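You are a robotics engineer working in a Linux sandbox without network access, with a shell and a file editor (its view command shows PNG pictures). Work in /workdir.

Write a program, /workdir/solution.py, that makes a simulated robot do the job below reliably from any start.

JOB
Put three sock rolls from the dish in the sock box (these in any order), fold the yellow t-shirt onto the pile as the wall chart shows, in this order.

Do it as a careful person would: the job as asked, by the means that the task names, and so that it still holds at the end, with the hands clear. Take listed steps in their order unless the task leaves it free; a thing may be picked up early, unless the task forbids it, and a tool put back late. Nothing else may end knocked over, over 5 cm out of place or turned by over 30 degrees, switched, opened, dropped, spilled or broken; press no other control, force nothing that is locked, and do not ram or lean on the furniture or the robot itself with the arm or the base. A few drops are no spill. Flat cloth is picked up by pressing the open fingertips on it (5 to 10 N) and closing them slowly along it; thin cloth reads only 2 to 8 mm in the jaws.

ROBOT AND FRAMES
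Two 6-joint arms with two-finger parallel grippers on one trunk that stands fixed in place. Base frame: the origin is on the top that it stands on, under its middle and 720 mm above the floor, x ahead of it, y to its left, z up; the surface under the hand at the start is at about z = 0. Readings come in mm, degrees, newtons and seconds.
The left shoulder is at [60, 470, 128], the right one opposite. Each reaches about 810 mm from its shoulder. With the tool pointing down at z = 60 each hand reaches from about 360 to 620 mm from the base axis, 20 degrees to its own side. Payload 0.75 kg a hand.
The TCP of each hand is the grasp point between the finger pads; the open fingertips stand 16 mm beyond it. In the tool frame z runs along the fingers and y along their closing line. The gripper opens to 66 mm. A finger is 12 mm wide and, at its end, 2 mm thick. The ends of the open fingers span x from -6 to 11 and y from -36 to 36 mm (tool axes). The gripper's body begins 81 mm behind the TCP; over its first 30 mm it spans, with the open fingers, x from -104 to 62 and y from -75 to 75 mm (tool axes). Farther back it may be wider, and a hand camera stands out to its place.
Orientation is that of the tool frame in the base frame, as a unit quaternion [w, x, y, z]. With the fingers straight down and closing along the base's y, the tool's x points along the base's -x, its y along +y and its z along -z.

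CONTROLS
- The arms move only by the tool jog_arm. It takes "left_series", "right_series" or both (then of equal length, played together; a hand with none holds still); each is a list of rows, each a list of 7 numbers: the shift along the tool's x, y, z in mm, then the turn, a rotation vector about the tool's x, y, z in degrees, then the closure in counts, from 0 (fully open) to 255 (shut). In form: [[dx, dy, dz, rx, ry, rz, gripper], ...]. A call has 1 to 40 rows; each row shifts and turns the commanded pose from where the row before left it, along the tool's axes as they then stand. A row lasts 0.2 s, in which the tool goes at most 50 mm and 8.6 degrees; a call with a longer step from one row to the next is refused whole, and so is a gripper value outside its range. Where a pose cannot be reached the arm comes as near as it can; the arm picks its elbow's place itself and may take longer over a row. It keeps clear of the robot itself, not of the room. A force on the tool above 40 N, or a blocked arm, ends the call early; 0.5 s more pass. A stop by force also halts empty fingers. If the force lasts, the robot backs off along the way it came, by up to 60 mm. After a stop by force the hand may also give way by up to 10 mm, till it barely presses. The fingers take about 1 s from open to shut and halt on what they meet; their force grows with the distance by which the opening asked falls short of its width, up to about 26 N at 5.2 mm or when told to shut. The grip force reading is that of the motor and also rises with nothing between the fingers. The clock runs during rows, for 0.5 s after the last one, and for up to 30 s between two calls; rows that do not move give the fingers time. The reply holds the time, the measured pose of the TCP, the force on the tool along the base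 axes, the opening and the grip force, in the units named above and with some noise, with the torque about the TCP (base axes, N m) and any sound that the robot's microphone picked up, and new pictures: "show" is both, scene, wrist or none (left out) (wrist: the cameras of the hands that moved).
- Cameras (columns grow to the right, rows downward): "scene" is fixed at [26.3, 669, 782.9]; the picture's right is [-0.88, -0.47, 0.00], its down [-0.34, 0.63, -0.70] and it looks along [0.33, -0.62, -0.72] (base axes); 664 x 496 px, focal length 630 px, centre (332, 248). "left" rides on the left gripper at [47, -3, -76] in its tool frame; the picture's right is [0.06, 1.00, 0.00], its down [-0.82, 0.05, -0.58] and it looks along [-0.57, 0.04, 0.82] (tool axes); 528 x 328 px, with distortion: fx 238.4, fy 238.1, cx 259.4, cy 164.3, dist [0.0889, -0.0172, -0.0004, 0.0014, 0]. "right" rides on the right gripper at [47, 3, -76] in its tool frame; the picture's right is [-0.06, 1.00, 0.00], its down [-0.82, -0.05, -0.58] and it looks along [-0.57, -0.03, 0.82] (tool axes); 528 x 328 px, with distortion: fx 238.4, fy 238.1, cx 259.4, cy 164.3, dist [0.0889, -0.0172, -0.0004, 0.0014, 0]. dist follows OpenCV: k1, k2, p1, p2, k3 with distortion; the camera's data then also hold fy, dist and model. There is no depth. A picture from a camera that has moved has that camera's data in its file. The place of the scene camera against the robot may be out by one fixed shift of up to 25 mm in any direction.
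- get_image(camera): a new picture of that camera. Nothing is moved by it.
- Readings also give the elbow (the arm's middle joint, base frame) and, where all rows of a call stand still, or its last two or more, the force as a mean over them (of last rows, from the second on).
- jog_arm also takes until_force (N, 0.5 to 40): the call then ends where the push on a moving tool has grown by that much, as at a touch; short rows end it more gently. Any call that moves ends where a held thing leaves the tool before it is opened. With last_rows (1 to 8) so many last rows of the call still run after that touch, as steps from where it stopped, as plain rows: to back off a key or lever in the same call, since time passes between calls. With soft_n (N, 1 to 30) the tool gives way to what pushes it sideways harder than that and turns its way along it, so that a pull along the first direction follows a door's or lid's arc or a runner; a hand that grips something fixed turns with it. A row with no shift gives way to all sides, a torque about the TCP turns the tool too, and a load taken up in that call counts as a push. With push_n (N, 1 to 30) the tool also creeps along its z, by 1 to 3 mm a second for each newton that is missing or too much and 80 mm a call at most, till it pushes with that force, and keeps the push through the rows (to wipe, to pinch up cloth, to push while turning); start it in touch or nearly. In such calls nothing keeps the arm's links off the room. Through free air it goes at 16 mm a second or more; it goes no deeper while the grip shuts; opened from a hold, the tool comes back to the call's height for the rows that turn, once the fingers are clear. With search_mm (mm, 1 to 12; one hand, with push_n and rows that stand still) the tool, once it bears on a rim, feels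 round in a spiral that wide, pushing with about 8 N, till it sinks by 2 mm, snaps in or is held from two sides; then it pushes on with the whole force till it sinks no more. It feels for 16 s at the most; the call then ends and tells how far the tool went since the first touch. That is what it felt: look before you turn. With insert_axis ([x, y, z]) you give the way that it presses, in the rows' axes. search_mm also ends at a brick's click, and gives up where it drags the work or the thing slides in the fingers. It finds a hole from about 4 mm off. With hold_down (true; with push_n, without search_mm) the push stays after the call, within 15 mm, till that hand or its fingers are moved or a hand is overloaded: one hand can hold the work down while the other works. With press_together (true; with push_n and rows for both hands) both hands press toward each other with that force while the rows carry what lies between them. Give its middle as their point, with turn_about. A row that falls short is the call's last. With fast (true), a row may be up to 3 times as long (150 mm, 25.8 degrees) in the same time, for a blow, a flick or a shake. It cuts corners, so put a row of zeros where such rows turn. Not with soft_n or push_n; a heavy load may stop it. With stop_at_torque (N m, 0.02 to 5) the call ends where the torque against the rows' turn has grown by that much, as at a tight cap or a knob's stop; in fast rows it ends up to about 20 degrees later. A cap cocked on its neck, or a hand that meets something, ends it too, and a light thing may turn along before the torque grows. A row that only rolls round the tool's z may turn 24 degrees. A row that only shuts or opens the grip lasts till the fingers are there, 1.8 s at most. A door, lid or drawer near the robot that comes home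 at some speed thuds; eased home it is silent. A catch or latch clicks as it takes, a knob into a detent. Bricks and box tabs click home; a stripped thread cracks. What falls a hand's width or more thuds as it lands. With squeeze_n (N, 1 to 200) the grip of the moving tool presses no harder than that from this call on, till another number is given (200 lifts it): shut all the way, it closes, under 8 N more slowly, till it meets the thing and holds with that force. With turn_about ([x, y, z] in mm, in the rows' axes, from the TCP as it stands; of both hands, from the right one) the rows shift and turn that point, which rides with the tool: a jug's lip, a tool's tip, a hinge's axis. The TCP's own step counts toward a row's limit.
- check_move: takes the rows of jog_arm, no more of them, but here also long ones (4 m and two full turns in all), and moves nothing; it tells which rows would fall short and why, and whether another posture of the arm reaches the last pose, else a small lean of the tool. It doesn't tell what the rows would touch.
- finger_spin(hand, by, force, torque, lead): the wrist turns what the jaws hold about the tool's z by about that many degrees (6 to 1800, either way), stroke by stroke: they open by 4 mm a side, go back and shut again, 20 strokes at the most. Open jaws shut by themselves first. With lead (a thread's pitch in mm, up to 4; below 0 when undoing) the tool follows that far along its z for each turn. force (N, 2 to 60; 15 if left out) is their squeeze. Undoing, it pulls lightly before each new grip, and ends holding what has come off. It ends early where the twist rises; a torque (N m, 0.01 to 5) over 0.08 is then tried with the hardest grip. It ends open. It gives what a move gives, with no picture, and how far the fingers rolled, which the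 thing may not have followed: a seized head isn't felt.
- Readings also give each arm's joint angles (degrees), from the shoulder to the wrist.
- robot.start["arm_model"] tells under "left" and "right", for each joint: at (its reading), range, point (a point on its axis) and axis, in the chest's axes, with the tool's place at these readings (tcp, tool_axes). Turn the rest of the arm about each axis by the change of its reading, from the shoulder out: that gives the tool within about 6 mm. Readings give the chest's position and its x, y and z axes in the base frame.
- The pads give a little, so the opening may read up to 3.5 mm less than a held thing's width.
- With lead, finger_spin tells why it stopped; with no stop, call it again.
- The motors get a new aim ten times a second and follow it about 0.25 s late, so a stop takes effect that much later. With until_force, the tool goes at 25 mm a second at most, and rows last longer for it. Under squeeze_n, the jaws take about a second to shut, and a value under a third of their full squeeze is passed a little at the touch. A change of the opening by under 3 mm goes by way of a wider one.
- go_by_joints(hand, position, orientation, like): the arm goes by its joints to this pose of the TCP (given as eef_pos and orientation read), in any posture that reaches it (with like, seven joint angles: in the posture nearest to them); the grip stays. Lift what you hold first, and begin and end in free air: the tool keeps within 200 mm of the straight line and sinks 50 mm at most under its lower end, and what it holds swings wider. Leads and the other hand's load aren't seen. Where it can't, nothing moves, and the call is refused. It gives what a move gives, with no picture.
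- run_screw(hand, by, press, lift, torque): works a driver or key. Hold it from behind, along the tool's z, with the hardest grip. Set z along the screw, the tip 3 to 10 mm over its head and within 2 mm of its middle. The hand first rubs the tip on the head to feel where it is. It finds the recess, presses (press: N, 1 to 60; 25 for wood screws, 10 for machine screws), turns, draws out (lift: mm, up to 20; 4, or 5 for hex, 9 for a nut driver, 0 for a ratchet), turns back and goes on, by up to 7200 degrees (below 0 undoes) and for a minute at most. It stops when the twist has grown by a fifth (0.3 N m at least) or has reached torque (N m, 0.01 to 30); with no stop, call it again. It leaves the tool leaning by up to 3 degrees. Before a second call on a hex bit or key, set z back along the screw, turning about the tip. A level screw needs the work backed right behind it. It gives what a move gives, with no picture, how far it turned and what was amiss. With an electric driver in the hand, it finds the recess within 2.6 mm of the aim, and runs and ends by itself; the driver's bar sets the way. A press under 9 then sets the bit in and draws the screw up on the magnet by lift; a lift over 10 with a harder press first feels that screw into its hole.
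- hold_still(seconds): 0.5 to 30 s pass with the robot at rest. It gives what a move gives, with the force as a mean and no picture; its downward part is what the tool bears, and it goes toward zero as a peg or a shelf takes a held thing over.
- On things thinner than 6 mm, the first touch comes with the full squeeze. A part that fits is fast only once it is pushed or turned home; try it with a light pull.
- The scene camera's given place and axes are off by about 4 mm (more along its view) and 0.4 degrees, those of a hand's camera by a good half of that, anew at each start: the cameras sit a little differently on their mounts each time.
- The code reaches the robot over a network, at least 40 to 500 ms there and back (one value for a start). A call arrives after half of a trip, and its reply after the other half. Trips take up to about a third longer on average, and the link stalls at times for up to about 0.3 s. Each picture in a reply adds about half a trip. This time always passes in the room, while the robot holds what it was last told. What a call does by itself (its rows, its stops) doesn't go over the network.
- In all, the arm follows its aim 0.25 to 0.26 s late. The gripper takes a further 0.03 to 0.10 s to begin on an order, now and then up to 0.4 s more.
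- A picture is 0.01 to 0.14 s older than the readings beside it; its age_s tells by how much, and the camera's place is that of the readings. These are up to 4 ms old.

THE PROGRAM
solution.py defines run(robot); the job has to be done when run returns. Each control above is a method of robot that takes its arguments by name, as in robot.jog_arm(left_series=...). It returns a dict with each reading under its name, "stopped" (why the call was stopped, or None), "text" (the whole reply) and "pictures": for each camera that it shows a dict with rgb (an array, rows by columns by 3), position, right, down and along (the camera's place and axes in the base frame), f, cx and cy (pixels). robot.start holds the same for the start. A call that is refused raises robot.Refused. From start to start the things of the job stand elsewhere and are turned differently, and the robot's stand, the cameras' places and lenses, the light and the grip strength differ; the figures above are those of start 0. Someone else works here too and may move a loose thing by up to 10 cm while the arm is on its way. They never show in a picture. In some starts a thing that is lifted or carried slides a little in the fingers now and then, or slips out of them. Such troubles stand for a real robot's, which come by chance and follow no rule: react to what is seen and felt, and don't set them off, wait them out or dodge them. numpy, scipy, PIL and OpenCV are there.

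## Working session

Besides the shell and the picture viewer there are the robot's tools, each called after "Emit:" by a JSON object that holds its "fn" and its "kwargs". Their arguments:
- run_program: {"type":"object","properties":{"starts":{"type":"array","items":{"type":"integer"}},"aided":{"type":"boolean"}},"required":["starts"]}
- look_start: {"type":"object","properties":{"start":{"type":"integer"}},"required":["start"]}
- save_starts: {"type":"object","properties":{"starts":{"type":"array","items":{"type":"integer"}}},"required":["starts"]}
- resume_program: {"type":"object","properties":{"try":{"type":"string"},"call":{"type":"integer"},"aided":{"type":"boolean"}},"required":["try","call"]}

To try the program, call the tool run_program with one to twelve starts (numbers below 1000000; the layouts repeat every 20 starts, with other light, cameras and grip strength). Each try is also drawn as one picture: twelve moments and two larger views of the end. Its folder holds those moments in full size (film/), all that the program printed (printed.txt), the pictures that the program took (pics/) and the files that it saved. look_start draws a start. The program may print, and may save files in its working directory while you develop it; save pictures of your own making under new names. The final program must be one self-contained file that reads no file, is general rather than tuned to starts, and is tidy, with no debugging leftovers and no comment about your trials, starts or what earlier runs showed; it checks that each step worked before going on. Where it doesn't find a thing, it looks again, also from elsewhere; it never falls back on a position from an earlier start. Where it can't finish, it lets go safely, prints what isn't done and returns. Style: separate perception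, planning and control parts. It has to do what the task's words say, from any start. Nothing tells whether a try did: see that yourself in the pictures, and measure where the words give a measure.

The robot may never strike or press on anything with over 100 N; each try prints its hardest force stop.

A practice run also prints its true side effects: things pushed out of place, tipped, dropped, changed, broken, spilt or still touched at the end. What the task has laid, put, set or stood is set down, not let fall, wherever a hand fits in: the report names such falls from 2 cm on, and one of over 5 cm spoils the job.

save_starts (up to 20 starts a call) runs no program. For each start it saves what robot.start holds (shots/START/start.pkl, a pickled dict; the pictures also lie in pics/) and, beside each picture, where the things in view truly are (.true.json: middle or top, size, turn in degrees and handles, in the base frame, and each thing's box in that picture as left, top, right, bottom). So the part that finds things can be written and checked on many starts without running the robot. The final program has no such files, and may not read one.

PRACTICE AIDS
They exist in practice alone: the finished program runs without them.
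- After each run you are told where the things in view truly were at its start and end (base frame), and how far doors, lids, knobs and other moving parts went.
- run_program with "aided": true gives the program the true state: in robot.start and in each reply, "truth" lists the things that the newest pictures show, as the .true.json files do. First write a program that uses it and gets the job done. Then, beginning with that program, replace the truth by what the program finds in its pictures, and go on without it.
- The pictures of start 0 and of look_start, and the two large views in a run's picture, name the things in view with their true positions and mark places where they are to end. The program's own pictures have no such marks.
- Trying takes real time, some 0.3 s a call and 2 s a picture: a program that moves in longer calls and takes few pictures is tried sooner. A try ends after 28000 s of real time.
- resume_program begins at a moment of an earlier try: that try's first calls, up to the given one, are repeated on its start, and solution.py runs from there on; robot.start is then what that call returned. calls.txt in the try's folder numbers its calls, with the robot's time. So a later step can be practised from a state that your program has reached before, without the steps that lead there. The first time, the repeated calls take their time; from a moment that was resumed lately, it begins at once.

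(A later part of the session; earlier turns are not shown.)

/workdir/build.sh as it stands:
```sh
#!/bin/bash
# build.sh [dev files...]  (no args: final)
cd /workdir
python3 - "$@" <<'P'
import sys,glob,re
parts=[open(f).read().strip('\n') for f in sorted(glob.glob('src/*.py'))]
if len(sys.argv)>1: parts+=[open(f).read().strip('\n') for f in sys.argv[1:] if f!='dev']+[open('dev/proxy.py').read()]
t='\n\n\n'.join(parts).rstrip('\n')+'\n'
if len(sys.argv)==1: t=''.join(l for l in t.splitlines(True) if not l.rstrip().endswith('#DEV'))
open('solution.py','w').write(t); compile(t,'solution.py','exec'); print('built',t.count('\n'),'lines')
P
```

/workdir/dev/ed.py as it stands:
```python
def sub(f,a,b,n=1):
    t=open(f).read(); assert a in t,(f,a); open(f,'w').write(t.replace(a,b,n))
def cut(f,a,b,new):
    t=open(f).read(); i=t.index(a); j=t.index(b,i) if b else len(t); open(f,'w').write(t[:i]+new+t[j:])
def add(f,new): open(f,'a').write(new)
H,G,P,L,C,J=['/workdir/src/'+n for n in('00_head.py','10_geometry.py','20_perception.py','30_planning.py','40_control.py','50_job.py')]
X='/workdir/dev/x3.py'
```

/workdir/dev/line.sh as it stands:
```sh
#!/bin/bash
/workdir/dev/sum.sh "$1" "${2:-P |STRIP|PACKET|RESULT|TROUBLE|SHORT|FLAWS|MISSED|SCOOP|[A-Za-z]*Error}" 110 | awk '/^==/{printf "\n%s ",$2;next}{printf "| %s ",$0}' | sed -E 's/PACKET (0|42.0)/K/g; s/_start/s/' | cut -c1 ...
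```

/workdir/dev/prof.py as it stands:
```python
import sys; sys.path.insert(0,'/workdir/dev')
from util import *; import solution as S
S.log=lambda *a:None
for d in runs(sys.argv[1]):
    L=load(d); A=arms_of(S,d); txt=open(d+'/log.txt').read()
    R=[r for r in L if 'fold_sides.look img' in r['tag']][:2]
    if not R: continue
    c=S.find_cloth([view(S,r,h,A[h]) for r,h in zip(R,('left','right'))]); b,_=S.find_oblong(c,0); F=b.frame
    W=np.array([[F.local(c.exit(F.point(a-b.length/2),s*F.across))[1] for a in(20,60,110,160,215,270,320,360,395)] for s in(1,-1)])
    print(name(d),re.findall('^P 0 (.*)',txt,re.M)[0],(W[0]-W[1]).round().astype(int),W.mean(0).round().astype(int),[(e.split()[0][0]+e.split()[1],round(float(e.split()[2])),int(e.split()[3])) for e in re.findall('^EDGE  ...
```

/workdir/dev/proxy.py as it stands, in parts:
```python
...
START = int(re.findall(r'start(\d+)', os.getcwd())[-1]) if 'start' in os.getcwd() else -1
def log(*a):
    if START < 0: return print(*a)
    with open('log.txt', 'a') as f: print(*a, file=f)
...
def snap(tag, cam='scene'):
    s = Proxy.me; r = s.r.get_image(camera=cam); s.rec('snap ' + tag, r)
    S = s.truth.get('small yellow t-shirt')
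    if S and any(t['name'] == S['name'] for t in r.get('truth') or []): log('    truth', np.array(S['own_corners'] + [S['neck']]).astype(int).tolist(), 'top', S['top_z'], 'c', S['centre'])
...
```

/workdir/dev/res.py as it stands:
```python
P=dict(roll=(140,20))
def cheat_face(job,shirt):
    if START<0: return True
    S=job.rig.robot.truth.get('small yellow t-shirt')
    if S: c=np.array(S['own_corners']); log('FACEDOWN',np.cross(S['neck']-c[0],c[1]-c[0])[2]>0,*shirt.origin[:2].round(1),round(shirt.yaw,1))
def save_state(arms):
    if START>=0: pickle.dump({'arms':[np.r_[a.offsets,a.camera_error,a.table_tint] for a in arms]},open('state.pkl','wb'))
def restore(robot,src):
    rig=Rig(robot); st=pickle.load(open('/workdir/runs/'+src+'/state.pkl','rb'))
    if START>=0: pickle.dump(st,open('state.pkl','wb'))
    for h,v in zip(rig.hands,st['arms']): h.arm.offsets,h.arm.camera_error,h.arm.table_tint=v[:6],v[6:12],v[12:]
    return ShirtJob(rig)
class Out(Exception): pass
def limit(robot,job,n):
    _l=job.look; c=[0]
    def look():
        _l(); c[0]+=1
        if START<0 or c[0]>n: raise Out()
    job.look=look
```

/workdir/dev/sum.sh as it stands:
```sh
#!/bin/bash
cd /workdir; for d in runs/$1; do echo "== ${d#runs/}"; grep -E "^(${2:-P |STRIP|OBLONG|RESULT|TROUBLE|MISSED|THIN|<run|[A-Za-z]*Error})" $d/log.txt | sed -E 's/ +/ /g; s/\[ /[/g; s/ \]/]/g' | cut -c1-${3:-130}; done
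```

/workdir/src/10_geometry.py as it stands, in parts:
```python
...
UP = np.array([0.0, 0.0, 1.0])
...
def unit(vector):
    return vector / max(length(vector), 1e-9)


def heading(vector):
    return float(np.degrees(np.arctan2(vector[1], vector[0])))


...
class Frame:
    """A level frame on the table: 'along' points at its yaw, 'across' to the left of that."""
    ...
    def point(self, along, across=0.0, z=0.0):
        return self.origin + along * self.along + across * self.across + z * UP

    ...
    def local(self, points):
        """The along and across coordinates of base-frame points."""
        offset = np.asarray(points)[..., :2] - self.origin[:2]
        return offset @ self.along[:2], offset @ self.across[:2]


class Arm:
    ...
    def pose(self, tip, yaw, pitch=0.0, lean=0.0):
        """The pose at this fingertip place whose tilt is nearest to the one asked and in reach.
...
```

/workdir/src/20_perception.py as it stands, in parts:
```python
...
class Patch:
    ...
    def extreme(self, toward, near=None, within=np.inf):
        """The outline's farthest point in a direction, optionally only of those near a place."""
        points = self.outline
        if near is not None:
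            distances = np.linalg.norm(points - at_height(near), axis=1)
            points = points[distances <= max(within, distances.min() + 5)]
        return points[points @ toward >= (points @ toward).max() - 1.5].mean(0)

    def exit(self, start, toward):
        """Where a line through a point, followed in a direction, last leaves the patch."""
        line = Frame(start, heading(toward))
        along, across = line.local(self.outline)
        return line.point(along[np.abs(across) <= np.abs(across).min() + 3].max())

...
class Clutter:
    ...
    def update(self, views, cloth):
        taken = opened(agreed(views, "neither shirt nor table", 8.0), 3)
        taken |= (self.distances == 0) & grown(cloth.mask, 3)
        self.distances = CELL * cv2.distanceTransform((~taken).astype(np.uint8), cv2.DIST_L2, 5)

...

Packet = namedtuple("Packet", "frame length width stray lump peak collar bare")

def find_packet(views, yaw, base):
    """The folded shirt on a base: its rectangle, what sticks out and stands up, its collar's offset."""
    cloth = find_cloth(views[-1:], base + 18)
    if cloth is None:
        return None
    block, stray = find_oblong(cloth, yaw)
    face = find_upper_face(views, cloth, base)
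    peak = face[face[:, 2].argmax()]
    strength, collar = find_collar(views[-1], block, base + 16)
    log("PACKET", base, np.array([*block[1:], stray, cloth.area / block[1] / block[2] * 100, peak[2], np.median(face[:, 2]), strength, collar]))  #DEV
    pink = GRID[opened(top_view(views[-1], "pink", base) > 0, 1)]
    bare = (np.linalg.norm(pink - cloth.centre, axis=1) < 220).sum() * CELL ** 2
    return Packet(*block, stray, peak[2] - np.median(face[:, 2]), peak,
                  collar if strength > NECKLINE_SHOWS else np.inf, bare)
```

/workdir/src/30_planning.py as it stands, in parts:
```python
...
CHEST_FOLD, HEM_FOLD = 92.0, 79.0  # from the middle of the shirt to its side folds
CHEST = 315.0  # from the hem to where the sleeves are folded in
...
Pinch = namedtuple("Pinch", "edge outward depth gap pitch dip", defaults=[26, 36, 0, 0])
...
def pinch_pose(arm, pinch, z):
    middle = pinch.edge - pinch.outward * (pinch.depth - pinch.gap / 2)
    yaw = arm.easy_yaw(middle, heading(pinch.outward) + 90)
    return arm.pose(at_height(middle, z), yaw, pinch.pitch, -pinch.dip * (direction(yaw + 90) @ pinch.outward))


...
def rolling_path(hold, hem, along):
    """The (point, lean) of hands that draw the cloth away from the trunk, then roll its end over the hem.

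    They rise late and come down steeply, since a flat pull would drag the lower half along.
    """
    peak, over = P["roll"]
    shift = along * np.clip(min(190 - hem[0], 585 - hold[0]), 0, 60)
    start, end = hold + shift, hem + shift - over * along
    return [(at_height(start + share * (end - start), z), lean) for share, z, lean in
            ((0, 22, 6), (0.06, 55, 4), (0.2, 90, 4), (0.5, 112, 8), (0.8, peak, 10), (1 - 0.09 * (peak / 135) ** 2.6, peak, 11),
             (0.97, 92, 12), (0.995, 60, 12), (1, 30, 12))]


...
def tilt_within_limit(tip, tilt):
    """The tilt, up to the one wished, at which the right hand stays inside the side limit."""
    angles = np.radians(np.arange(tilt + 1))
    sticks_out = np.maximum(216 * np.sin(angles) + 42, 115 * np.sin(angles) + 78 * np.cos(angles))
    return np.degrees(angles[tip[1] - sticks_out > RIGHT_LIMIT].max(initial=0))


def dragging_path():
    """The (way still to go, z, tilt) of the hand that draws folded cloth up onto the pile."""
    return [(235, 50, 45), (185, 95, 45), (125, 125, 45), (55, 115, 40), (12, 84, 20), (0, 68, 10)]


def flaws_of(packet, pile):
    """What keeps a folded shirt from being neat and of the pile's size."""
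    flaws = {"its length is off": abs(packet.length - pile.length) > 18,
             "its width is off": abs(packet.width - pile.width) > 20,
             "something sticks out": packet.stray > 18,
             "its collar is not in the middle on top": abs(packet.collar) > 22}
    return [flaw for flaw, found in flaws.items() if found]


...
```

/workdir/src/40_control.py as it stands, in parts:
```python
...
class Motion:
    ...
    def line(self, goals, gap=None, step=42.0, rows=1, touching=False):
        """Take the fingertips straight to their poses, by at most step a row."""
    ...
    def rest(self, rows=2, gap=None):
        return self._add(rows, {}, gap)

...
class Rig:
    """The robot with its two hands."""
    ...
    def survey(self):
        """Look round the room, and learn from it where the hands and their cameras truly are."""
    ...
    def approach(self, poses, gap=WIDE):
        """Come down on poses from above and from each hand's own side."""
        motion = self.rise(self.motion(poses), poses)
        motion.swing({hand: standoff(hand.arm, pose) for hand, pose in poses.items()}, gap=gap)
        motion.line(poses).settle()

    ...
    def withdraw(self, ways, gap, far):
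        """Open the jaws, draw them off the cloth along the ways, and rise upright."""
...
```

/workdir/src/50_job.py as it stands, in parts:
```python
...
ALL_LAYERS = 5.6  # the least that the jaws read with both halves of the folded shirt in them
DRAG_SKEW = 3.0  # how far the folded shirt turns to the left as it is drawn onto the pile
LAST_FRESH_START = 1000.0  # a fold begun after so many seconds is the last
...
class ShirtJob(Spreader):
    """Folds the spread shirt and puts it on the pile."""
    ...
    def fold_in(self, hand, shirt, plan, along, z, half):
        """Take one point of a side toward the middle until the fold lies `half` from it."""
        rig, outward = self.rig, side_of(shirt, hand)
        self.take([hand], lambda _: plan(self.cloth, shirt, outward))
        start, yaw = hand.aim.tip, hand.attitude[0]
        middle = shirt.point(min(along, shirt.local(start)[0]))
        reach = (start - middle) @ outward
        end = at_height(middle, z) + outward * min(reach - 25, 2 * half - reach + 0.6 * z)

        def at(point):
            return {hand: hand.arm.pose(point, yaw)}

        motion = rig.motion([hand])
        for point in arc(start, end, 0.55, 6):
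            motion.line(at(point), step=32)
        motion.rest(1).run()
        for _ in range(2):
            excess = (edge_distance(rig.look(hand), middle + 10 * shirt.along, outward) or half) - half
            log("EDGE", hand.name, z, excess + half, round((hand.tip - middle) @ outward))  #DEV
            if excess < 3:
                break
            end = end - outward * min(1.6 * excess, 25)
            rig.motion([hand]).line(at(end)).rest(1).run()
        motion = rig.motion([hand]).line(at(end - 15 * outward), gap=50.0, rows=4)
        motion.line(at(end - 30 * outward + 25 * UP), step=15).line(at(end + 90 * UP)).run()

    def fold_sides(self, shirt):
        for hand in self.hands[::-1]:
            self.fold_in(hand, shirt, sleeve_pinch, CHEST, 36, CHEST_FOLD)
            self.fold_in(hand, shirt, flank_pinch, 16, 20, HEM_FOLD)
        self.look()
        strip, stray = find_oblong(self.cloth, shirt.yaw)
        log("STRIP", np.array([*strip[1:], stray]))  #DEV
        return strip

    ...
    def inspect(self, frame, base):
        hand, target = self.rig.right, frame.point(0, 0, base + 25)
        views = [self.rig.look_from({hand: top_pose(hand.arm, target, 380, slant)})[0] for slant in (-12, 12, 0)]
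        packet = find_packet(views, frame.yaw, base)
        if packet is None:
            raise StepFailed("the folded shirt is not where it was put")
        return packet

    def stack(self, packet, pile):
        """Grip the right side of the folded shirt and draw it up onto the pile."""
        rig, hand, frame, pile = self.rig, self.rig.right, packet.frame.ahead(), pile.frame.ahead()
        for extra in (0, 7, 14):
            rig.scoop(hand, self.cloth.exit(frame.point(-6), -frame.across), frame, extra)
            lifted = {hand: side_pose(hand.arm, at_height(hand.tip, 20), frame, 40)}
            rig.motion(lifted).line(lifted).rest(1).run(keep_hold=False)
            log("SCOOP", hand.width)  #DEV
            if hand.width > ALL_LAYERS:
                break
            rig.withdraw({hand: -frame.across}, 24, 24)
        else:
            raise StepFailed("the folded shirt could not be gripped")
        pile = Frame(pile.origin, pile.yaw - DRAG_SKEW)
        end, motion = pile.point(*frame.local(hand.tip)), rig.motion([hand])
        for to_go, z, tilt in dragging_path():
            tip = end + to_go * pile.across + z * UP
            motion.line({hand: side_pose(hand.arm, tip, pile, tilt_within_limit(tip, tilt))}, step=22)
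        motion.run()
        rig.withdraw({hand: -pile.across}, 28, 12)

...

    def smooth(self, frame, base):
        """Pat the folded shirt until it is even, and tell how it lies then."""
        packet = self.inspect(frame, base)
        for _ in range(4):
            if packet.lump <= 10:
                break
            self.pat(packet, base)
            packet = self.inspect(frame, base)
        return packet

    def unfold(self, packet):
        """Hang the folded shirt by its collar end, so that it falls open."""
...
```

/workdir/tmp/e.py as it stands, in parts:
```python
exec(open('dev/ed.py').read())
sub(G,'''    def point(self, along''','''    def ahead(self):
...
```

```bash
cd /workdir && python3 - <<'E'
exec(open('dev/ed.py').read())
sub(L,'''    peak, over = P["roll"]
''','')
sub(L,"hem + shift - over * along","hem + shift - 10 * along")
sub(L,"""(0.5, 112, 8), (0.8, peak, 10), (1 - 0.09 * (peak / 135) ** 2.6, peak, 11),""","""(0.5, 112, 8), (0.8, 132, 10), (0.915, 132, 11),""")
cut(L,"def dragging_path","def flaws_of",'''def dragging_path():
    """The (way still to go, z, tilt, swerve) of the hand that draws folded cloth up onto the pile."""
    return [(235, 50, 45, 0, 0), (185, 95, 45, 0, 0.5), (125, 125, 45, 0, 1), (75, 122, 42, 0, 1), (50, 115, 40, 1, 1), (12, 84, 20, 0.3, 1), (0, 68, 10, 0, 0.5)]


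''')
sub(P,'peak collar bare")','peak collar bare cloth")')
sub(P,"else np.inf, bare)","else np.inf, bare, cloth)")
sub(J,"min(reach - 25, 2 * half - reach + 0.6 * z)","min(P['cap'] if z < 25 and reach < 115 else 55, 2 * half - reach + 0.6 * z)")
sub(J,"""            self.fold_in(hand, shirt, sleeve_pinch, CHEST, 36, CHEST_FOLD)
            self.fold_in(hand, shirt, flank_pinch, 16, 20, HEM_FOLD)
""","""            if P['hemfirst']: self.fold_in(hand, shirt, flank_pinch, 16, 20, HEM_FOLD); snap('hemfirst')
            self.fold_in(hand, shirt, sleeve_pinch, CHEST, 36, CHEST_FOLD)
            if not P['hemfirst']: self.fold_in(hand, shirt, flank_pinch, 16, 20, HEM_FOLD)
""")
sub(J,"frame.point(-6), -frame.across)","frame.point(P['land'][2]), -frame.across)")
cut(J,"        end, motion = pile.point(*frame.local(hand.tip))","        rig.withdraw({hand: -pile.across}",'''        end, motion = pile.point(*np.add(frame.local(hand.tip), [0, -5])), rig.motion([hand])
        for to_go, z, tilt, swerve, pitch in dragging_path():
            tip = end + to_go * pile.across + z * UP + swerve * P['land'][0] * pile.along
            motion.line({hand: hand.arm.pose(tip, pile.yaw, pitch * P['land'][1], tilt_within_limit(tip, tilt))}, step=22)
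            if to_go in (125, 50, 12): motion.run(); snap('drag'); motion = rig.motion([hand])  #DEV
        motion.run()
''')
sub(J,"DRAG_SKEW = 3.0","DRAG_SKEW = 1.0")
sub(J,"""        packet = self.inspect(frame, base)
        for _ in range(4):
""","""        packet = self.inspect(frame, base)
        for _ in range(2):
            corner = tucked_corner(packet)
            if corner is None:
                break
            self.free_corner(corner, base)
            packet = self.inspect(frame, base)
        for _ in range(4):
""")
sub(J,"    def smooth(self",'''    def free_corner(self, corner, base):
        """Lift the cloth beside a corner that is tucked under, so that it springs out."""
        rig, hand = self.rig, self.rig.right

        def at(inside, z, tilt):
            return {hand: pinch_pose(hand.arm, Pinch(corner.point(-inside), corner.along, 0, 0, 0, -tilt), base + z)}

        rig.approach(at(24, 70, 0), gap=32.0)
        rig.motion([hand]).line(at(24, 7, 0), step=15).rest().rest(5, gap=0.0).rest().run()
        log("CORNERGRIP", hand.width)  #DEV
        rig.motion([hand]).line(at(34, 40, 10), step=15).line(at(34, 62, 35), step=15).run(keep_hold=False)
        snap("corner")  #DEV
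        motion = rig.motion([hand]).line(at(22, 40, 35), step=15).line(at(26, 16, 30), step=12).rest(3, gap=26.0)
        motion.line(at(40, 75, 0), step=20).run()

    def smooth(self''')
sub(L,"def flaws_of(",'''def tucked_corner(packet):
    """A frame on the outline that points at the corner which lacks most, if that is much."""
    frame, gaps = packet.frame, {}
    for along, across in ((1, 1), (1, -1), (-1, 1), (-1, -1)):
        corner = frame.point(along * packet.length / 2, across * packet.width / 2)
        outward = unit(along * frame.along + across * frame.across)
        gap = (corner - packet.cloth.extreme(outward)) @ outward
        gaps[gap] = Frame(packet.cloth.exit(corner, outward), heading(outward))
    log("GAPS", np.round(list(gaps)))  #DEV
    return gaps[max(gaps)] if max(gaps) > 27 else None


def flaws_of(''')
sub('dev/prof.py',"'fold_sides.look img' in","'fold_sides.look img' in")
E
cat > dev/x9.py <<'E'
def run(robot):
    k=abs(START)//20; P.update(land=[(28,0,-6),(0,22,-6),(28,22,-6),(15,10,8)][k%4],cap=[20,35,28][k%3],hemfirst=k%3==2); log('P',0,P['land'],P['cap'])
    rig=Rig(robot); rig.survey(); job=ShirtJob(rig); job.out_of_time=True
    if START>=0: limit(robot,job,9)
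    try: job.run()
    except (StepFailed,Out) as t: print(t)
E
./build.sh dev/res.py dev/x9.py && python3 dev/fake.py; grep -n "fold_sides" runs/022_start722/log.txt | cut -c1-60 | tail -4; python3 dev/prof.py '022*'
```

```text
built 1849 lines
it is off the pile's edges
0 piled sim 336.9999999999999 cpu 3.744469404220581
TROUBLE the shirt has moved
the shirt has moved
1 strip sim 238.39999999999992 cpu 2.9888713359832764
  NEAR 8 stack fold_and_stack run [209.3 242.5 622.3] [ 439.2 -472.9  130.1]
  NEAR 8 stack fold_and_stack run [209.3 242.5 622.3] [ 438.  -505.1  111.1]
it is off the pile's edges
2 piled sim 346.8 cpu 3.7320070266723633
  NEAR 12 stack fold_and_stack run [209.3 242.5 622.3] [ 338.9 -489.   131. ]
  NEAR 11 withdraw g stack [209.3 242.5 622.3] [ 322.5 -546.9  164.5]
it is off the pile's edges
3 piled sim 438.9999999999999 cpu 5.072034120559692
117:93 fold_sides.fold_in r8 t177.3 real924  | l [468 -25 12
125:100 fold_sides.fold_in r7 t191.0 real1002  | l [167 -32 
126:101 fold_sides.fold_in img  
128:102 fold_sides.fold_in r9 t194.2 real1022  | l [167 -37 
```

Emit:
{"fn": "run_program", "kwargs": {"starts": [802,825,847,868,890,914,935,957,979,982,1010,1034], "aided": true}}

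```text
start 802: the program ran to its end; ended at 392 s after 199 calls; force stops 0; side effects: none; picture: runs/023_start802/film.png
truly, at the start (base frame, mm): sock roll middle [430.0, 243.0, 22.0], turned -92.0 degrees; sock box top [285.0, 340.0, 4.0], turned -90.0 degrees; sock roll middle [442.0, 314.0, 22.0], turned -99.0 degrees; sock roll middle [454.0, 385.0, 22.0], turned -106.0 degrees; small yellow t-shirt middle [282.0, -69.0, 32.0], its own corners (two of the hem, then the upper outer ends) [[361.0, -65.0, 1.0], [289.0, -73.0, 1.0], [233.0, 29.0, 1.0], [337.0, -146.0, 1.0]], the middle of its top edge [198.0, -47.0, 5.0], 20% lying open; sock box middle [285.0, 340.0, 28.0], turned -90.0 degrees; folded pink t-shirt middle [282.0, -434.0, 31.0], turned -93.0 degrees; folded blue t-shirt middle [287.0, -448.0, 10.0], turned -97.0 degrees; dish middle [442.0, 314.0, 8.0], turned -99.0 degrees
truly, at the end (base frame, mm): sock roll middle [430.0, 243.0, 22.0], turned -92.0 degrees; sock box top [285.0, 340.0, 4.0], turned -90.0 degrees; sock roll middle [442.0, 314.0, 22.0], turned -99.0 degrees; sock roll middle [454.0, 385.0, 22.0], turned -106.0 degrees; small yellow t-shirt middle [275.0, -438.0, 53.0], its own corners (two of the hem, then the upper outer ends) [[359.0, -354.0, 51.0], [322.0, -486.0, 52.0], [282.0, -501.0, 54.0], [305.0, -405.0, 47.0]], the middle of its top edge [397.0, -454.0, 42.0], 31% lying open; folded pink t-shirt middle [282.0, -435.0, 31.0], turned -93.0 degrees; folded blue t-shirt middle [287.0, -448.0, 10.0], turned -97.0 degrees

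start 825: the program ran to its end; ended at 354 s after 195 calls; force stops 0; side effects: none; picture: runs/023_start825/film.png
truly, at the start (base frame, mm): sock roll middle [448.0, 243.0, 22.0], turned -82.0 degrees; sock box top [274.0, 333.0, 4.0], turned -86.0 degrees; sock roll middle [447.0, 315.0, 22.0], turned -89.0 degrees; sock roll middle [446.0, 387.0, 22.0], turned -96.0 degrees; small yellow t-shirt middle [282.0, -69.0, 32.0], its own corners (two of the hem, then the upper outer ends) [[361.0, -65.0, 1.0], [289.0, -73.0, 1.0], [233.0, 29.0, 1.0], [337.0, -146.0, 1.0]], the middle of its top edge [198.0, -47.0, 5.0], 20% lying open; folded pink t-shirt middle [374.0, -440.0, 31.0], turned -91.0 degrees; folded blue t-shirt middle [384.0, -450.0, 10.0], turned -94.0 degrees; sock box middle [274.0, 333.0, 28.0], turned -86.0 degrees; dish middle [447.0, 315.0, 8.0], turned -89.0 degrees
truly, at the end (base frame, mm): sock roll middle [448.0, 243.0, 22.0], turned -82.0 degrees; sock box top [274.0, 333.0, 4.0], turned -86.0 degrees; sock roll middle [447.0, 315.0, 22.0], turned -89.0 degrees; sock roll middle [446.0, 387.0, 22.0], turned -96.0 degrees; small yellow t-shirt middle [364.0, -444.0, 55.0], its own corners (two of the hem, then the upper outer ends) [[462.0, -424.0, 53.0], [453.0, -467.0, 59.0], [316.0, -527.0, 51.0], [363.0, -373.0, 50.0]], the middle of its top edge [472.0, -462.0, 43.0], 28% lying open; folded pink t-shirt middle [375.0, -455.0, 31.0], turned -88.0 degrees; folded blue t-shirt middle [384.0, -451.0, 10.0], turned -93.0 degrees

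start 847: the program ran to its end; ended at 420 s after 232 calls; force stops 0; side effects: none; picture: runs/023_start847/film.png
truly, at the start (base frame, mm): sock roll middle [454.0, 394.0, 22.0], turned -107.0 degrees; sock box top [270.0, 338.0, 4.0], turned -93.0 degrees; sock roll middle [430.0, 252.0, 22.0], turned -93.0 degrees; sock roll middle [442.0, 323.0, 22.0], turned -100.0 degrees; small yellow t-shirt middle [282.0, -69.0, 32.0], its own corners (two of the hem, then the upper outer ends) [[361.0, -65.0, 1.0], [289.0, -73.0, 1.0], [233.0, 29.0, 1.0], [337.0, -146.0, 1.0]], the middle of its top edge [198.0, -47.0, 5.0], 20% lying open; folded pink t-shirt middle [382.0, -448.0, 31.0], turned -102.0 degrees; folded blue t-shirt middle [390.0, -461.0, 10.0], turned -105.0 degrees; sock box middle [270.0, 338.0, 28.0], turned -93.0 degrees; dish middle [442.0, 323.0, 8.0], turned -100.0 degrees
truly, at the end (base frame, mm): sock roll middle [454.0, 394.0, 22.0], turned -107.0 degrees; sock box top [270.0, 338.0, 4.0], turned -93.0 degrees; sock roll middle [430.0, 252.0, 22.0], turned -93.0 degrees; sock roll middle [442.0, 323.0, 22.0], turned -100.0 degrees; small yellow t-shirt middle [378.0, -456.0, 54.0], its own corners (two of the hem, then the upper outer ends) [[451.0, -439.0, 53.0], [398.0, -533.0, 51.0], [386.0, -490.0, 51.0], [422.0, -415.0, 51.0]], the middle of its top edge [488.0, -509.0, 38.0], 30% lying open; folded pink t-shirt middle [382.0, -448.0, 31.0], turned -102.0 degrees; folded blue t-shirt middle [390.0, -461.0, 10.0], turned -105.0 degrees
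it lies askew

start 868: the program ran to its end; ended at 456 s after 235 calls; force stops 0; side effects: none; picture: runs/023_start868/film.png
truly, at the start (base frame, mm): sock roll middle [463.0, 388.0, 22.0], turned -100.0 degrees; sock box top [278.0, 325.0, 4.0], turned -92.0 degrees; sock roll middle [460.0, 317.0, 22.0], turned -93.0 degrees; sock roll middle [456.0, 245.0, 22.0], turned -86.0 degrees; small yellow t-shirt middle [282.0, -69.0, 32.0], its own corners (two of the hem, then the upper outer ends) [[361.0, -65.0, 1.0], [289.0, -73.0, 1.0], [233.0, 29.0, 1.0], [337.0, -146.0, 1.0]], the middle of its top edge [198.0, -47.0, 5.0], 20% lying open; folded pink t-shirt middle [397.0, -453.0, 31.0], turned -113.0 degrees; folded blue t-shirt middle [402.0, -460.0, 10.0], turned -116.0 degrees; sock box middle [278.0, 325.0, 28.0], turned -92.0 degrees; dish middle [460.0, 317.0, 8.0], turned -93.0 degrees
truly, at the end (base frame, mm): sock roll middle [463.0, 388.0, 22.0], turned -100.0 degrees; sock box top [278.0, 325.0, 4.0], turned -92.0 degrees; sock roll middle [460.0, 317.0, 22.0], turned -93.0 degrees; sock roll middle [456.0, 245.0, 22.0], turned -86.0 degrees; small yellow t-shirt middle [390.0, -452.0, 55.0], its own corners (two of the hem, then the upper outer ends) [[468.0, -455.0, 54.0], [434.0, -494.0, 54.0], [388.0, -501.0, 56.0], [451.0, -445.0, 47.0]], the middle of its top edge [468.0, -540.0, 47.0], 28% lying open; folded pink t-shirt middle [396.0, -453.0, 31.0], turned -113.0 degrees; folded blue t-shirt middle [402.0, -460.0, 10.0], turned -116.0 degrees
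its collar is not in the middle on top

start 890: the program ran to its end; ended at 421 s after 202 calls; force stops 0; side effects: none; picture: runs/023_start890/film.png
truly, at the start (base frame, mm): sock roll middle [444.0, 334.0, 22.0], turned -102.0 degrees; sock box top [285.0, 340.0, 4.0], turned -90.0 degrees; sock roll middle [430.0, 263.0, 22.0], turned -95.0 degrees; sock roll middle [459.0, 404.0, 22.0], turned -109.0 degrees; small yellow t-shirt middle [282.0, -69.0, 32.0], its own corners (two of the hem, then the upper outer ends) [[361.0, -65.0, 1.0], [289.0, -73.0, 1.0], [233.0, 29.0, 1.0], [337.0, -146.0, 1.0]], the middle of its top edge [198.0, -47.0, 5.0], 20% lying open; folded pink t-shirt middle [352.0, -449.0, 31.0], turned -71.0 degrees; folded blue t-shirt middle [365.0, -450.0, 10.0], turned -74.0 degrees; sock box middle [285.0, 340.0, 28.0], turned -90.0 degrees; dish middle [444.0, 334.0, 8.0], turned -102.0 degrees
truly, at the end (base frame, mm): sock roll middle [444.0, 334.0, 22.0], turned -102.0 degrees; sock box top [285.0, 340.0, 4.0], turned -90.0 degrees; sock roll middle [430.0, 263.0, 22.0], turned -95.0 degrees; sock roll middle [459.0, 404.0, 22.0], turned -109.0 degrees; small yellow t-shirt middle [346.0, -435.0, 50.0], its own corners (two of the hem, then the upper outer ends) [[421.0, -391.0, 54.0], [409.0, -466.0, 52.0], [390.0, -527.0, 61.0], [300.0, -388.0, 44.0]], the middle of its top edge [462.0, -395.0, 41.0], 31% lying open; folded pink t-shirt middle [358.0, -464.0, 31.0], turned -76.0 degrees; folded blue t-shirt middle [366.0, -451.0, 10.0], turned -74.0 degrees
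it is off the pile's edges

start 914: the program ran to its end; ended at 309 s after 161 calls; force stops 0; side effects: none; picture: runs/023_start914/film.png
truly, at the start (base frame, mm): sock roll middle [450.0, 327.0, 22.0], turned -97.0 degrees; sock box top [289.0, 328.0, 4.0], turned -91.0 degrees; sock roll middle [442.0, 255.0, 22.0], turned -90.0 degrees; sock roll middle [459.0, 398.0, 22.0], turned -104.0 degrees; small yellow t-shirt middle [282.0, -69.0, 32.0], its own corners (two of the hem, then the upper outer ends) [[361.0, -65.0, 1.0], [289.0, -73.0, 1.0], [233.0, 29.0, 1.0], [337.0, -146.0, 1.0]], the middle of its top edge [198.0, -47.0, 5.0], 20% lying open; folded pink t-shirt middle [402.0, -434.0, 31.0], turned -121.0 degrees; folded blue t-shirt middle [405.0, -442.0, 10.0], turned -123.0 degrees; sock box middle [289.0, 328.0, 28.0], turned -91.0 degrees; dish middle [450.0, 327.0, 8.0], turned -97.0 degrees
truly, at the end (base frame, mm): sock roll middle [450.0, 327.0, 22.0], turned -97.0 degrees; sock box top [289.0, 328.0, 4.0], turned -91.0 degrees; sock roll middle [442.0, 255.0, 22.0], turned -90.0 degrees; sock roll middle [459.0, 398.0, 22.0], turned -104.0 degrees; small yellow t-shirt middle [401.0, -437.0, 55.0], its own corners (two of the hem, then the upper outer ends) [[486.0, -444.0, 52.0], [417.0, -499.0, 62.0], [368.0, -465.0, 51.0], [443.0, -429.0, 54.0]], the middle of its top edge [471.0, -520.0, 43.0], 29% lying open; folded pink t-shirt middle [402.0, -434.0, 31.0], turned -121.0 degrees; folded blue t-shirt middle [405.0, -442.0, 10.0], turned -123.0 degrees
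its length is off

start 935: the program ran to its end; ended at 353 s after 199 calls; force stops 0; side effects: none; picture: runs/023_start935/film.png
truly, at the start (base frame, mm): sock roll middle [452.0, 256.0, 22.0], turned -85.0 degrees; sock box top [284.0, 330.0, 4.0], turned -97.0 degrees; sock roll middle [457.0, 400.0, 22.0], turned -99.0 degrees; sock roll middle [454.0, 328.0, 22.0], turned -92.0 degrees; small yellow t-shirt middle [282.0, -69.0, 32.0], its own corners (two of the hem, then the upper outer ends) [[361.0, -65.0, 1.0], [289.0, -73.0, 1.0], [233.0, 29.0, 1.0], [337.0, -146.0, 1.0]], the middle of its top edge [198.0, -47.0, 5.0], 20% lying open; folded pink t-shirt middle [295.0, -441.0, 31.0], turned -68.0 degrees; sock box middle [284.0, 330.0, 28.0], turned -97.0 degrees; folded blue t-shirt middle [308.0, -444.0, 10.0], turned -70.0 degrees; dish middle [454.0, 328.0, 8.0], turned -92.0 degrees
truly, at the end (base frame, mm): sock roll middle [452.0, 256.0, 22.0], turned -85.0 degrees; sock box top [284.0, 330.0, 4.0], turned -97.0 degrees; sock roll middle [457.0, 400.0, 22.0], turned -99.0 degrees; sock roll middle [454.0, 328.0, 22.0], turned -92.0 degrees; small yellow t-shirt middle [301.0, -437.0, 55.0], its own corners (two of the hem, then the upper outer ends) [[347.0, -384.0, 58.0], [349.0, -445.0, 56.0], [354.0, -452.0, 55.0], [291.0, -366.0, 51.0]], the middle of its top edge [414.0, -410.0, 32.0], 28% lying open; folded pink t-shirt middle [295.0, -441.0, 31.0], turned -68.0 degrees; folded blue t-shirt middle [308.0, -444.0, 10.0], turned -70.0 degrees

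start 957: the program ran to its end; ended at 312 s after 182 calls; force stops 0; side effects: none; picture: runs/023_start957/film.png
truly, at the start (base frame, mm): sock roll middle [446.0, 257.0, 22.0], turned -89.0 degrees; sock box top [273.0, 311.0, 4.0], turned -99.0 degrees; sock roll middle [453.0, 329.0, 22.0], turned -96.0 degrees; sock roll middle [461.0, 400.0, 22.0], turned -103.0 degrees; small yellow t-shirt middle [282.0, -69.0, 32.0], its own corners (two of the hem, then the upper outer ends) [[361.0, -65.0, 1.0], [289.0, -73.0, 1.0], [233.0, 29.0, 1.0], [337.0, -146.0, 1.0]], the middle of its top edge [198.0, -47.0, 5.0], 20% lying open; folded pink t-shirt middle [410.0, -452.0, 31.0], turned -105.0 degrees; folded blue t-shirt middle [417.0, -463.0, 10.0], turned -108.0 degrees; sock box middle [273.0, 311.0, 28.0], turned -99.0 degrees; dish middle [453.0, 329.0, 8.0], turned -96.0 degrees
truly, at the end (base frame, mm): sock roll middle [446.0, 257.0, 22.0], turned -89.0 degrees; sock box top [273.0, 311.0, 4.0], turned -99.0 degrees; sock roll middle [453.0, 329.0, 22.0], turned -96.0 degrees; sock roll middle [461.0, 400.0, 22.0], turned -103.0 degrees; small yellow t-shirt middle [409.0, -448.0, 54.0], its own corners (two of the hem, then the upper outer ends) [[475.0, -463.0, 55.0], [462.0, -497.0, 51.0], [391.0, -504.0, 55.0], [422.0, -403.0, 58.0]], the middle of its top edge [506.0, -516.0, 43.0], 29% lying open; folded pink t-shirt middle [410.0, -452.0, 31.0], turned -105.0 degrees; folded blue t-shirt middle [417.0, -463.0, 10.0], turned -108.0 degrees
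it lies askew

start 979: the program ran to its end; ended at 348 s after 191 calls; force stops 0; side effects: none; picture: runs/023_start979/film.png
truly, at the start (base frame, mm): sock roll middle [448.0, 328.0, 22.0], turned -84.0 degrees; sock box top [275.0, 291.0, 4.0], turned -99.0 degrees; sock roll middle [455.0, 256.0, 22.0], turned -77.0 degrees; sock roll middle [441.0, 400.0, 22.0], turned -91.0 degrees; small yellow t-shirt middle [282.0, -69.0, 32.0], its own corners (two of the hem, then the upper outer ends) [[361.0, -65.0, 1.0], [289.0, -73.0, 1.0], [233.0, 29.0, 1.0], [337.0, -146.0, 1.0]], the middle of its top edge [198.0, -47.0, 5.0], 20% lying open; folded pink t-shirt middle [405.0, -439.0, 31.0], turned -71.0 degrees; folded blue t-shirt middle [419.0, -440.0, 10.0], turned -74.0 degrees; sock box middle [275.0, 291.0, 28.0], turned -99.0 degrees; dish middle [448.0, 328.0, 8.0], turned -84.0 degrees
truly, at the end (base frame, mm): sock roll middle [448.0, 328.0, 22.0], turned -84.0 degrees; sock box top [275.0, 291.0, 4.0], turned -99.0 degrees; sock roll middle [455.0, 256.0, 22.0], turned -77.0 degrees; sock roll middle [441.0, 400.0, 22.0], turned -91.0 degrees; small yellow t-shirt middle [406.0, -441.0, 56.0], its own corners (two of the hem, then the upper outer ends) [[461.0, -389.0, 57.0], [466.0, -442.0, 52.0], [454.0, -486.0, 54.0], [366.0, -362.0, 60.0]], the middle of its top edge [521.0, -426.0, 41.0], 28% lying open; folded pink t-shirt middle [406.0, -439.0, 31.0], turned -71.0 degrees; folded blue t-shirt middle [419.0, -440.0, 10.0], turned -74.0 degrees

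start 982: the program ran to its end; ended at 350 s after 193 calls; force stops 0; side effects: small tee is still touched; picture: runs/023_start982/film.png
truly, at the start (base frame, mm): sock roll middle [430.0, 243.0, 22.0], turned -92.0 degrees; sock box top [285.0, 340.0, 4.0], turned -90.0 degrees; sock roll middle [442.0, 314.0, 22.0], turned -99.0 degrees; sock roll middle [454.0, 385.0, 22.0], turned -106.0 degrees; small yellow t-shirt middle [282.0, -69.0, 32.0], its own corners (two of the hem, then the upper outer ends) [[361.0, -65.0, 1.0], [289.0, -73.0, 1.0], [233.0, 29.0, 1.0], [337.0, -146.0, 1.0]], the middle of its top edge [198.0, -47.0, 5.0], 20% lying open; folded pink t-shirt middle [282.0, -434.0, 31.0], turned -93.0 degrees; folded blue t-shirt middle [287.0, -448.0, 10.0], turned -97.0 degrees; sock box middle [285.0, 340.0, 28.0], turned -90.0 degrees; dish middle [442.0, 314.0, 8.0], turned -99.0 degrees
truly, at the end (base frame, mm): sock roll middle [430.0, 243.0, 22.0], turned -92.0 degrees; sock box top [285.0, 340.0, 4.0], turned -90.0 degrees; sock roll middle [442.0, 314.0, 22.0], turned -99.0 degrees; sock roll middle [454.0, 385.0, 22.0], turned -106.0 degrees; small yellow t-shirt middle [280.0, -438.0, 53.0], its own corners (two of the hem, then the upper outer ends) [[351.0, -399.0, 49.0], [338.0, -461.0, 51.0], [309.0, -493.0, 55.0], [335.0, -423.0, 49.0]], the middle of its top edge [384.0, -484.0, 43.0], 31% lying open; folded pink t-shirt middle [282.0, -434.0, 31.0], turned -93.0 degrees; folded blue t-shirt middle [287.0, -448.0, 10.0], turned -97.0 degrees
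its collar is not in the middle on top

start 1010: the program ran to its end; ended at 399 s after 190 calls; force stops 0; side effects: none; picture: runs/023_start1010/film.png
truly, at the start (base frame, mm): sock roll middle [444.0, 334.0, 22.0], turned -102.0 degrees; sock box top [285.0, 340.0, 4.0], turned -90.0 degrees; sock roll middle [430.0, 263.0, 22.0], turned -95.0 degrees; sock roll middle [459.0, 404.0, 22.0], turned -109.0 degrees; small yellow t-shirt middle [282.0, -69.0, 32.0], its own corners (two of the hem, then the upper outer ends) [[361.0, -65.0, 1.0], [289.0, -73.0, 1.0], [233.0, 29.0, 1.0], [337.0, -146.0, 1.0]], the middle of its top edge [198.0, -47.0, 5.0], 20% lying open; folded pink t-shirt middle [352.0, -449.0, 31.0], turned -71.0 degrees; folded blue t-shirt middle [365.0, -450.0, 10.0], turned -74.0 degrees; sock box middle [285.0, 340.0, 28.0], turned -90.0 degrees; dish middle [444.0, 334.0, 8.0], turned -102.0 degrees
truly, at the end (base frame, mm): sock roll middle [444.0, 334.0, 22.0], turned -102.0 degrees; sock box top [285.0, 340.0, 4.0], turned -90.0 degrees; sock roll middle [430.0, 263.0, 22.0], turned -95.0 degrees; sock roll middle [459.0, 404.0, 22.0], turned -109.0 degrees; small yellow t-shirt middle [362.0, -43.0, 10.0], its own corners (two of the hem, then the upper outer ends) [[151.0, -67.0, 23.0], [143.0, 17.0, 28.0], [423.0, 6.0, 41.0], [456.0, -48.0, 16.0]], the middle of its top edge [562.0, -39.0, 2.0], 54% lying open

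start 1034: the program ran to its end; ended at 339 s after 182 calls; force stops 0; side effects: none; picture: runs/023_start1034/film.png
truly, at the start (base frame, mm): sock roll middle [450.0, 327.0, 22.0], turned -97.0 degrees; sock box top [289.0, 328.0, 4.0], turned -91.0 degrees; sock roll middle [442.0, 255.0, 22.0], turned -90.0 degrees; sock roll middle [459.0, 398.0, 22.0], turned -104.0 degrees; small yellow t-shirt middle [282.0, -69.0, 32.0], its own corners (two of the hem, then the upper outer ends) [[361.0, -65.0, 1.0], [289.0, -73.0, 1.0], [233.0, 29.0, 1.0], [337.0, -146.0, 1.0]], the middle of its top edge [198.0, -47.0, 5.0], 20% lying open; folded pink t-shirt middle [402.0, -434.0, 31.0], turned -121.0 degrees; folded blue t-shirt middle [405.0, -442.0, 10.0], turned -123.0 degrees; sock box middle [289.0, 328.0, 28.0], turned -91.0 degrees; dish middle [450.0, 327.0, 8.0], turned -97.0 degrees
truly, at the end (base frame, mm): sock roll middle [450.0, 327.0, 22.0], turned -97.0 degrees; sock box top [289.0, 328.0, 4.0], turned -91.0 degrees; sock roll middle [442.0, 255.0, 22.0], turned -90.0 degrees; sock roll middle [459.0, 398.0, 22.0], turned -104.0 degrees; small yellow t-shirt middle [399.0, -434.0, 55.0], its own corners (two of the hem, then the upper outer ends) [[477.0, -455.0, 50.0], [431.0, -494.0, 51.0], [385.0, -496.0, 53.0], [442.0, -422.0, 51.0]], the middle of its top edge [481.0, -512.0, 43.0], 28% lying open; folded pink t-shirt middle [402.0, -434.0, 31.0], turned -121.0 degrees; folded blue t-shirt middle [405.0, -442.0, 10.0], turned -123.0 degrees
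```

```bash
cd /workdir; dev/line.sh '023*' 'P |PACKET|RESULT|TROUBLE|SHORT|FLAWS|MISSED|SCOOP|GAPS|CORNERG|[A-Za-z]*Error' 700 | sed -E 's/([0-9]{2})\.[0-9]?/\1/g'; sed -i "s/R=\[r for r in L if 'fold_sides.look img' in r\['tag'\]\]\[:2\]/n=re.findall(r'^(\\\\d+) snap look.*\\\\n(?:\\\\D.*\\\\n)*?STRIP',txt,re.M); R=L[int(n[0])-2:int(n[0])] if n else []/" dev/prof.py; python3 dev/prof.py '023*' | sed "s/[',]//g" | cut -c1-220
```

```text
023s1010 | P 0 (28, 22, -6) 28 
023s1034 | P 0 (15, 10, 8) 20 | K [225 180 10 98 41 30 3.1 -2.] | SCOOP 7.1 | K [216 189 8. 91 45 28 3.9 -2.] | GAPS [9. 15 3. 48] | CORNERGRIP 3.1 | K [220 185 10 92 40 28 3.4 -6.] | GAPS [10 13 3. 46] | CORNERGRIP 5.1 | K [220 186 11 93 37 27 3.4 -8.] | RESULT [7. -5.2 -8.9 404] | FLAWS [] 
023s802 | P 0 (28, 0, -6) 35 | K [222 189 10 97 46 28 3. 2.] | SCOOP 7.0 | K [219 200 13 94 49 26 3.4 -10] | GAPS [23 30 8. 8.] | CORNERGRIP 0.0 | K [220 200 12 95 47 26 3.4 -12] | GAPS [24 30 8. 8.] | CORNERGRIP 0.0 | K [219 200 12 94 45 24 3.1 -12] | K [221 200 12 94 36 24 3.1 -12] | K [221 200 12 94 34 25 3.1 -10] | RESULT [9.4 1.4 -0.8 0.] | FLAWS [] 
023s825 | P 0 (0, 22, -6) 28 | K [209 183 13 97 50 27 1.5 -14] | SCOOP 7.8 | K [208 191 18 95 46 28 2.3 -4.] | GAPS [18 27 7. 6.] | K [208 192 17 95 46 29 2.4 -4.] | K [208 192 16 95 41 28 2.4 -4.] | K [208 193 17 95 40 28 2.4 -2.] | K [208 193 16 95 38 28 2.2 -4.] | RESULT [7.2 -3.4 -6. 244] | FLAWS [] 
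023s847 | P 0 (28, 22, -6) 20 | K [232 190 16 95 35 21 3.2 8.] | SCOOP 6.5 | K [219 196 11 87 44 25 2.3 2.] | GAPS [10 37 5. 30] | CORNERGRIP 6.1 | K [215 194 4. 92 42 23 1.5 4.] | GAPS [10 33 3. 28] | CORNERGRIP 4.6 | K [215 195 5.2 92 42 24 3. 0.] | K [218 198 6.9 91 34 23 3. 2.] | K [216 198 5. 92 34 25 2.9 2.] | RESULT [5.6 -12 -12 364] | FLAWS ['it lies askew'] 
023s868 | P 0 (15, 10, 8) 35 | TROUBLE the hold has slipped | SHORT 20 | K [224 183 13 98 46 27 3.7 -10] | SCOOP 6.1 | K [211 190 8.3 92 52 32 4.5 -14] | GAPS [11 20 9. 46] | CORNERGRIP 6.0 | K [212 191 9.8 92 42 29 3.5 -22] | GAPS [16 22 2. 46] | CORNERGRIP 4.8 | K [211 192 8.3 93 48 28 0.5 -24] | K [214 192 8.2 93 40 27 0.8 -20] | K [214 192 8.2 93 37 28 0.6 -24] | RESULT [6.7 -3.8 -8.7 136] | FLAWS ['its collar is not in the middle on top'] 
023s890 | P 0 (28, 0, -6) 28 | K [219 197 17 97 49 26 3.3 14] | SCOOP 7.3 | K [212 203 8. 92 45 26 3.7 2.] | GAPS [26 27 20 5.] | K [212 203 7.4 93 36 23 3.7 4.] | K [213 204 7.4 92 36 23 3.7 10] | K [213 205 9. 92 34 23 3.5 10] | K [213 205 9.2 92 32 21 3.4 10] | RESULT [15 9.6 -0.6 552] | FLAWS ["it is off the pile's edges"] 
023s914 | P 0 (0, 22, -6) 20 | K [217 192 10 96 36 28 3.6 -16] | SCOOP 6.6 | K [206 196 6.4 97 38 28 3.6 -20] | GAPS [18 17 4. 8.] | RESULT [9.5 -3.3 -9.2 360] | FLAWS ['its length is off'] 
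023s935 | P 0 (28, 22, -6) 35 | K [231 180 15 97 35 27 3.2 8.] | SCOOP 7.0 | K [210 186 15 89 51 29 2.6 6.] | GAPS [5. 29 1. 33] | CORNERGRIP 5.7 | K [213 176 14 94 44 28 2.5 0.] | GAPS [5. 27 1. 22] | CORNERGRIP 6.5 | K [216 182 10 94 44 28 2.8 0.] | K [219 183 9.9 94 36 28 2.4 0.] | RESULT [15 -1.1 -10 768] | FLAWS [] 
023s957 | P 0 (15, 10, 8) 28 | K [218 194 11 97 40 25 3.2 -4.] | SCOOP 7.0 | K [209 198 9.4 94 47 28 3.4 0.] | GAPS [23 13 5. 30] | CORNERGRIP 7.0 | K [213 196 7.6 95 35 25 1.7 -4.] | GAPS [25 12 2. 21] | K [212 195 7.5 96 33 26 1.7 -4.] | RESULT [11 -1. -14 436] | FLAWS ['it lies askew'] 
023s979 | P 0 (28, 0, -6) 20 | K [225 190 12 96 43 27 3. -8.] | SCOOP 6.3 | K [211 195 17 87 45 32 1.7 -8.] | GAPS [23 30 1. 37] | CORNERGRIP 4.4 | K [216 193 16 88 44 32 2.1 -10] | GAPS [24 36 4. 34] | CORNERGRIP 4.9 | K [213 197 10 90 39 29 1.4 -10] | K [213 197 10 90 38 29 1.9 -10] | RESULT [13 -5.1 -1. 1208] | FLAWS [] 
023s982 | P 0 (0, 22, -6) 35 | K [226 200 10 95 35 27 2.7 -12] | SCOOP 4.4 | SCOOP 6.7 | K [211 203 22 93 53 27 1.2 -24] | GAPS [22 27 6. 13] | CORNERGRIP 1.6 | K [214 203 12 95 38 26 0.4 16] | GAPS [26 24 6. 13] | K [215 202 12 96 36 25 0.4 18] | K [215 203 10 95 30 24 0.3 18] | RESULT [8.8 -0.1 -9.6 64] | FLAWS ['its collar is not in the middle on top'] 

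023s1034 (15 10 8) 20 [167 169 172 174 173 168 175 178 179] [-2 -2  0  2  1 -2  0  1  0] [(r36 98 31) (r36 95 24) (r20 88 43) (r20 77 28) (l36 94 41) (l20 71 16)]
023s802 (28 0 -6) 35 [166 169 179 183 183 179 177 176 174] [-3  1  0 -1 -1  0  0 -1  0] [(r36 100 32) (r36 95 20) (r20 69 39) (l36 88 43) (l20 72 32)]
023s825 (0 22 -6) 28 [164 172 180 186 182 174 164 158 150] [-2  0  1 -1 -2  1 -1 -3  0] [(r20 83 28) (r20 77 21) (r36 100 50) (r36 90 40) (l20 89 32) (l20 76 16) (l36 96 54) (l36 88 48)]
023s847 (28 22 -6) 20 [171 173 171 181 184 182 180 178 177] [ 0 -1 -3  0  1  1 -1  0  1] [(r36 99 31) (r36 96 23) (r20 88 44) (r20 78 28) (l36 86 32) (l20 77 55)]
023s868 (15 10 8) 35 [162 168 176 176 172 170 176 176 176] [-2  1  0  0 -1  0  0  2 -1] [(r36 92 32) (r20 59 36) (l36 88 38) (l20 79 22)]
023s890 (28 0 -6) 28 [174 182 192 201 200 190 180 172 162] [-7 -3 -1 -3 -2  1  2  4  3] [(r20 86 34) (r20 78 22) (r36 100 42) (r36 94 29) (l20 70 32) (l36 98 54) (l36 91 42)]
023s914 (0 22 -6) 20 [175 175 183 183 183 179 177 174 167] [-2  1  0  0  2  0 -1 -1 -1] [(r36 102 40) (r36 94 23) (r20 90 37) (r20 78 21) (l36 101 30) (l36 95 18) (l20 74 39)]
023s935 (28 22 -6) 35 [166 169 178 181 185 186 186 186 184] [-4 -2 -1 -1  0  0  1  2  0] [(r36 98 38) (r36 94 32) (r20 90 38) (r20 79 20) (l36 99 44) (l36 96 32) (l20 74 24)]
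023s957 (15 10 8) 28 [164 170 182 192 196 192 184 178 172] [-9 -3 -1 -1 -4 -3  0  3  3] [(r20 88 31) (r20 78 16) (r36 93 47) (l20 76 34) (l36 98 57) (l36 94 45)]
023s979 (28 0 -6) 20 [150 152 160 172 176 176 176 176 176] [10  9  8  3  0 -1 -2  1  1] [(r36 103 44) (r36 92 25) (r20 57 23) (l36 84 49) (l20 83 35) (l20 83 29)]
023s982 (0 22 -6) 35 [152 153 165 177 177 173 177 179 179] [ 6  7  6  2  0 -1 -1  0 -1] [(r36 97 41) (r36 94 35) (r20 66 38) (l36 86 40) (l20 67 23)]
```

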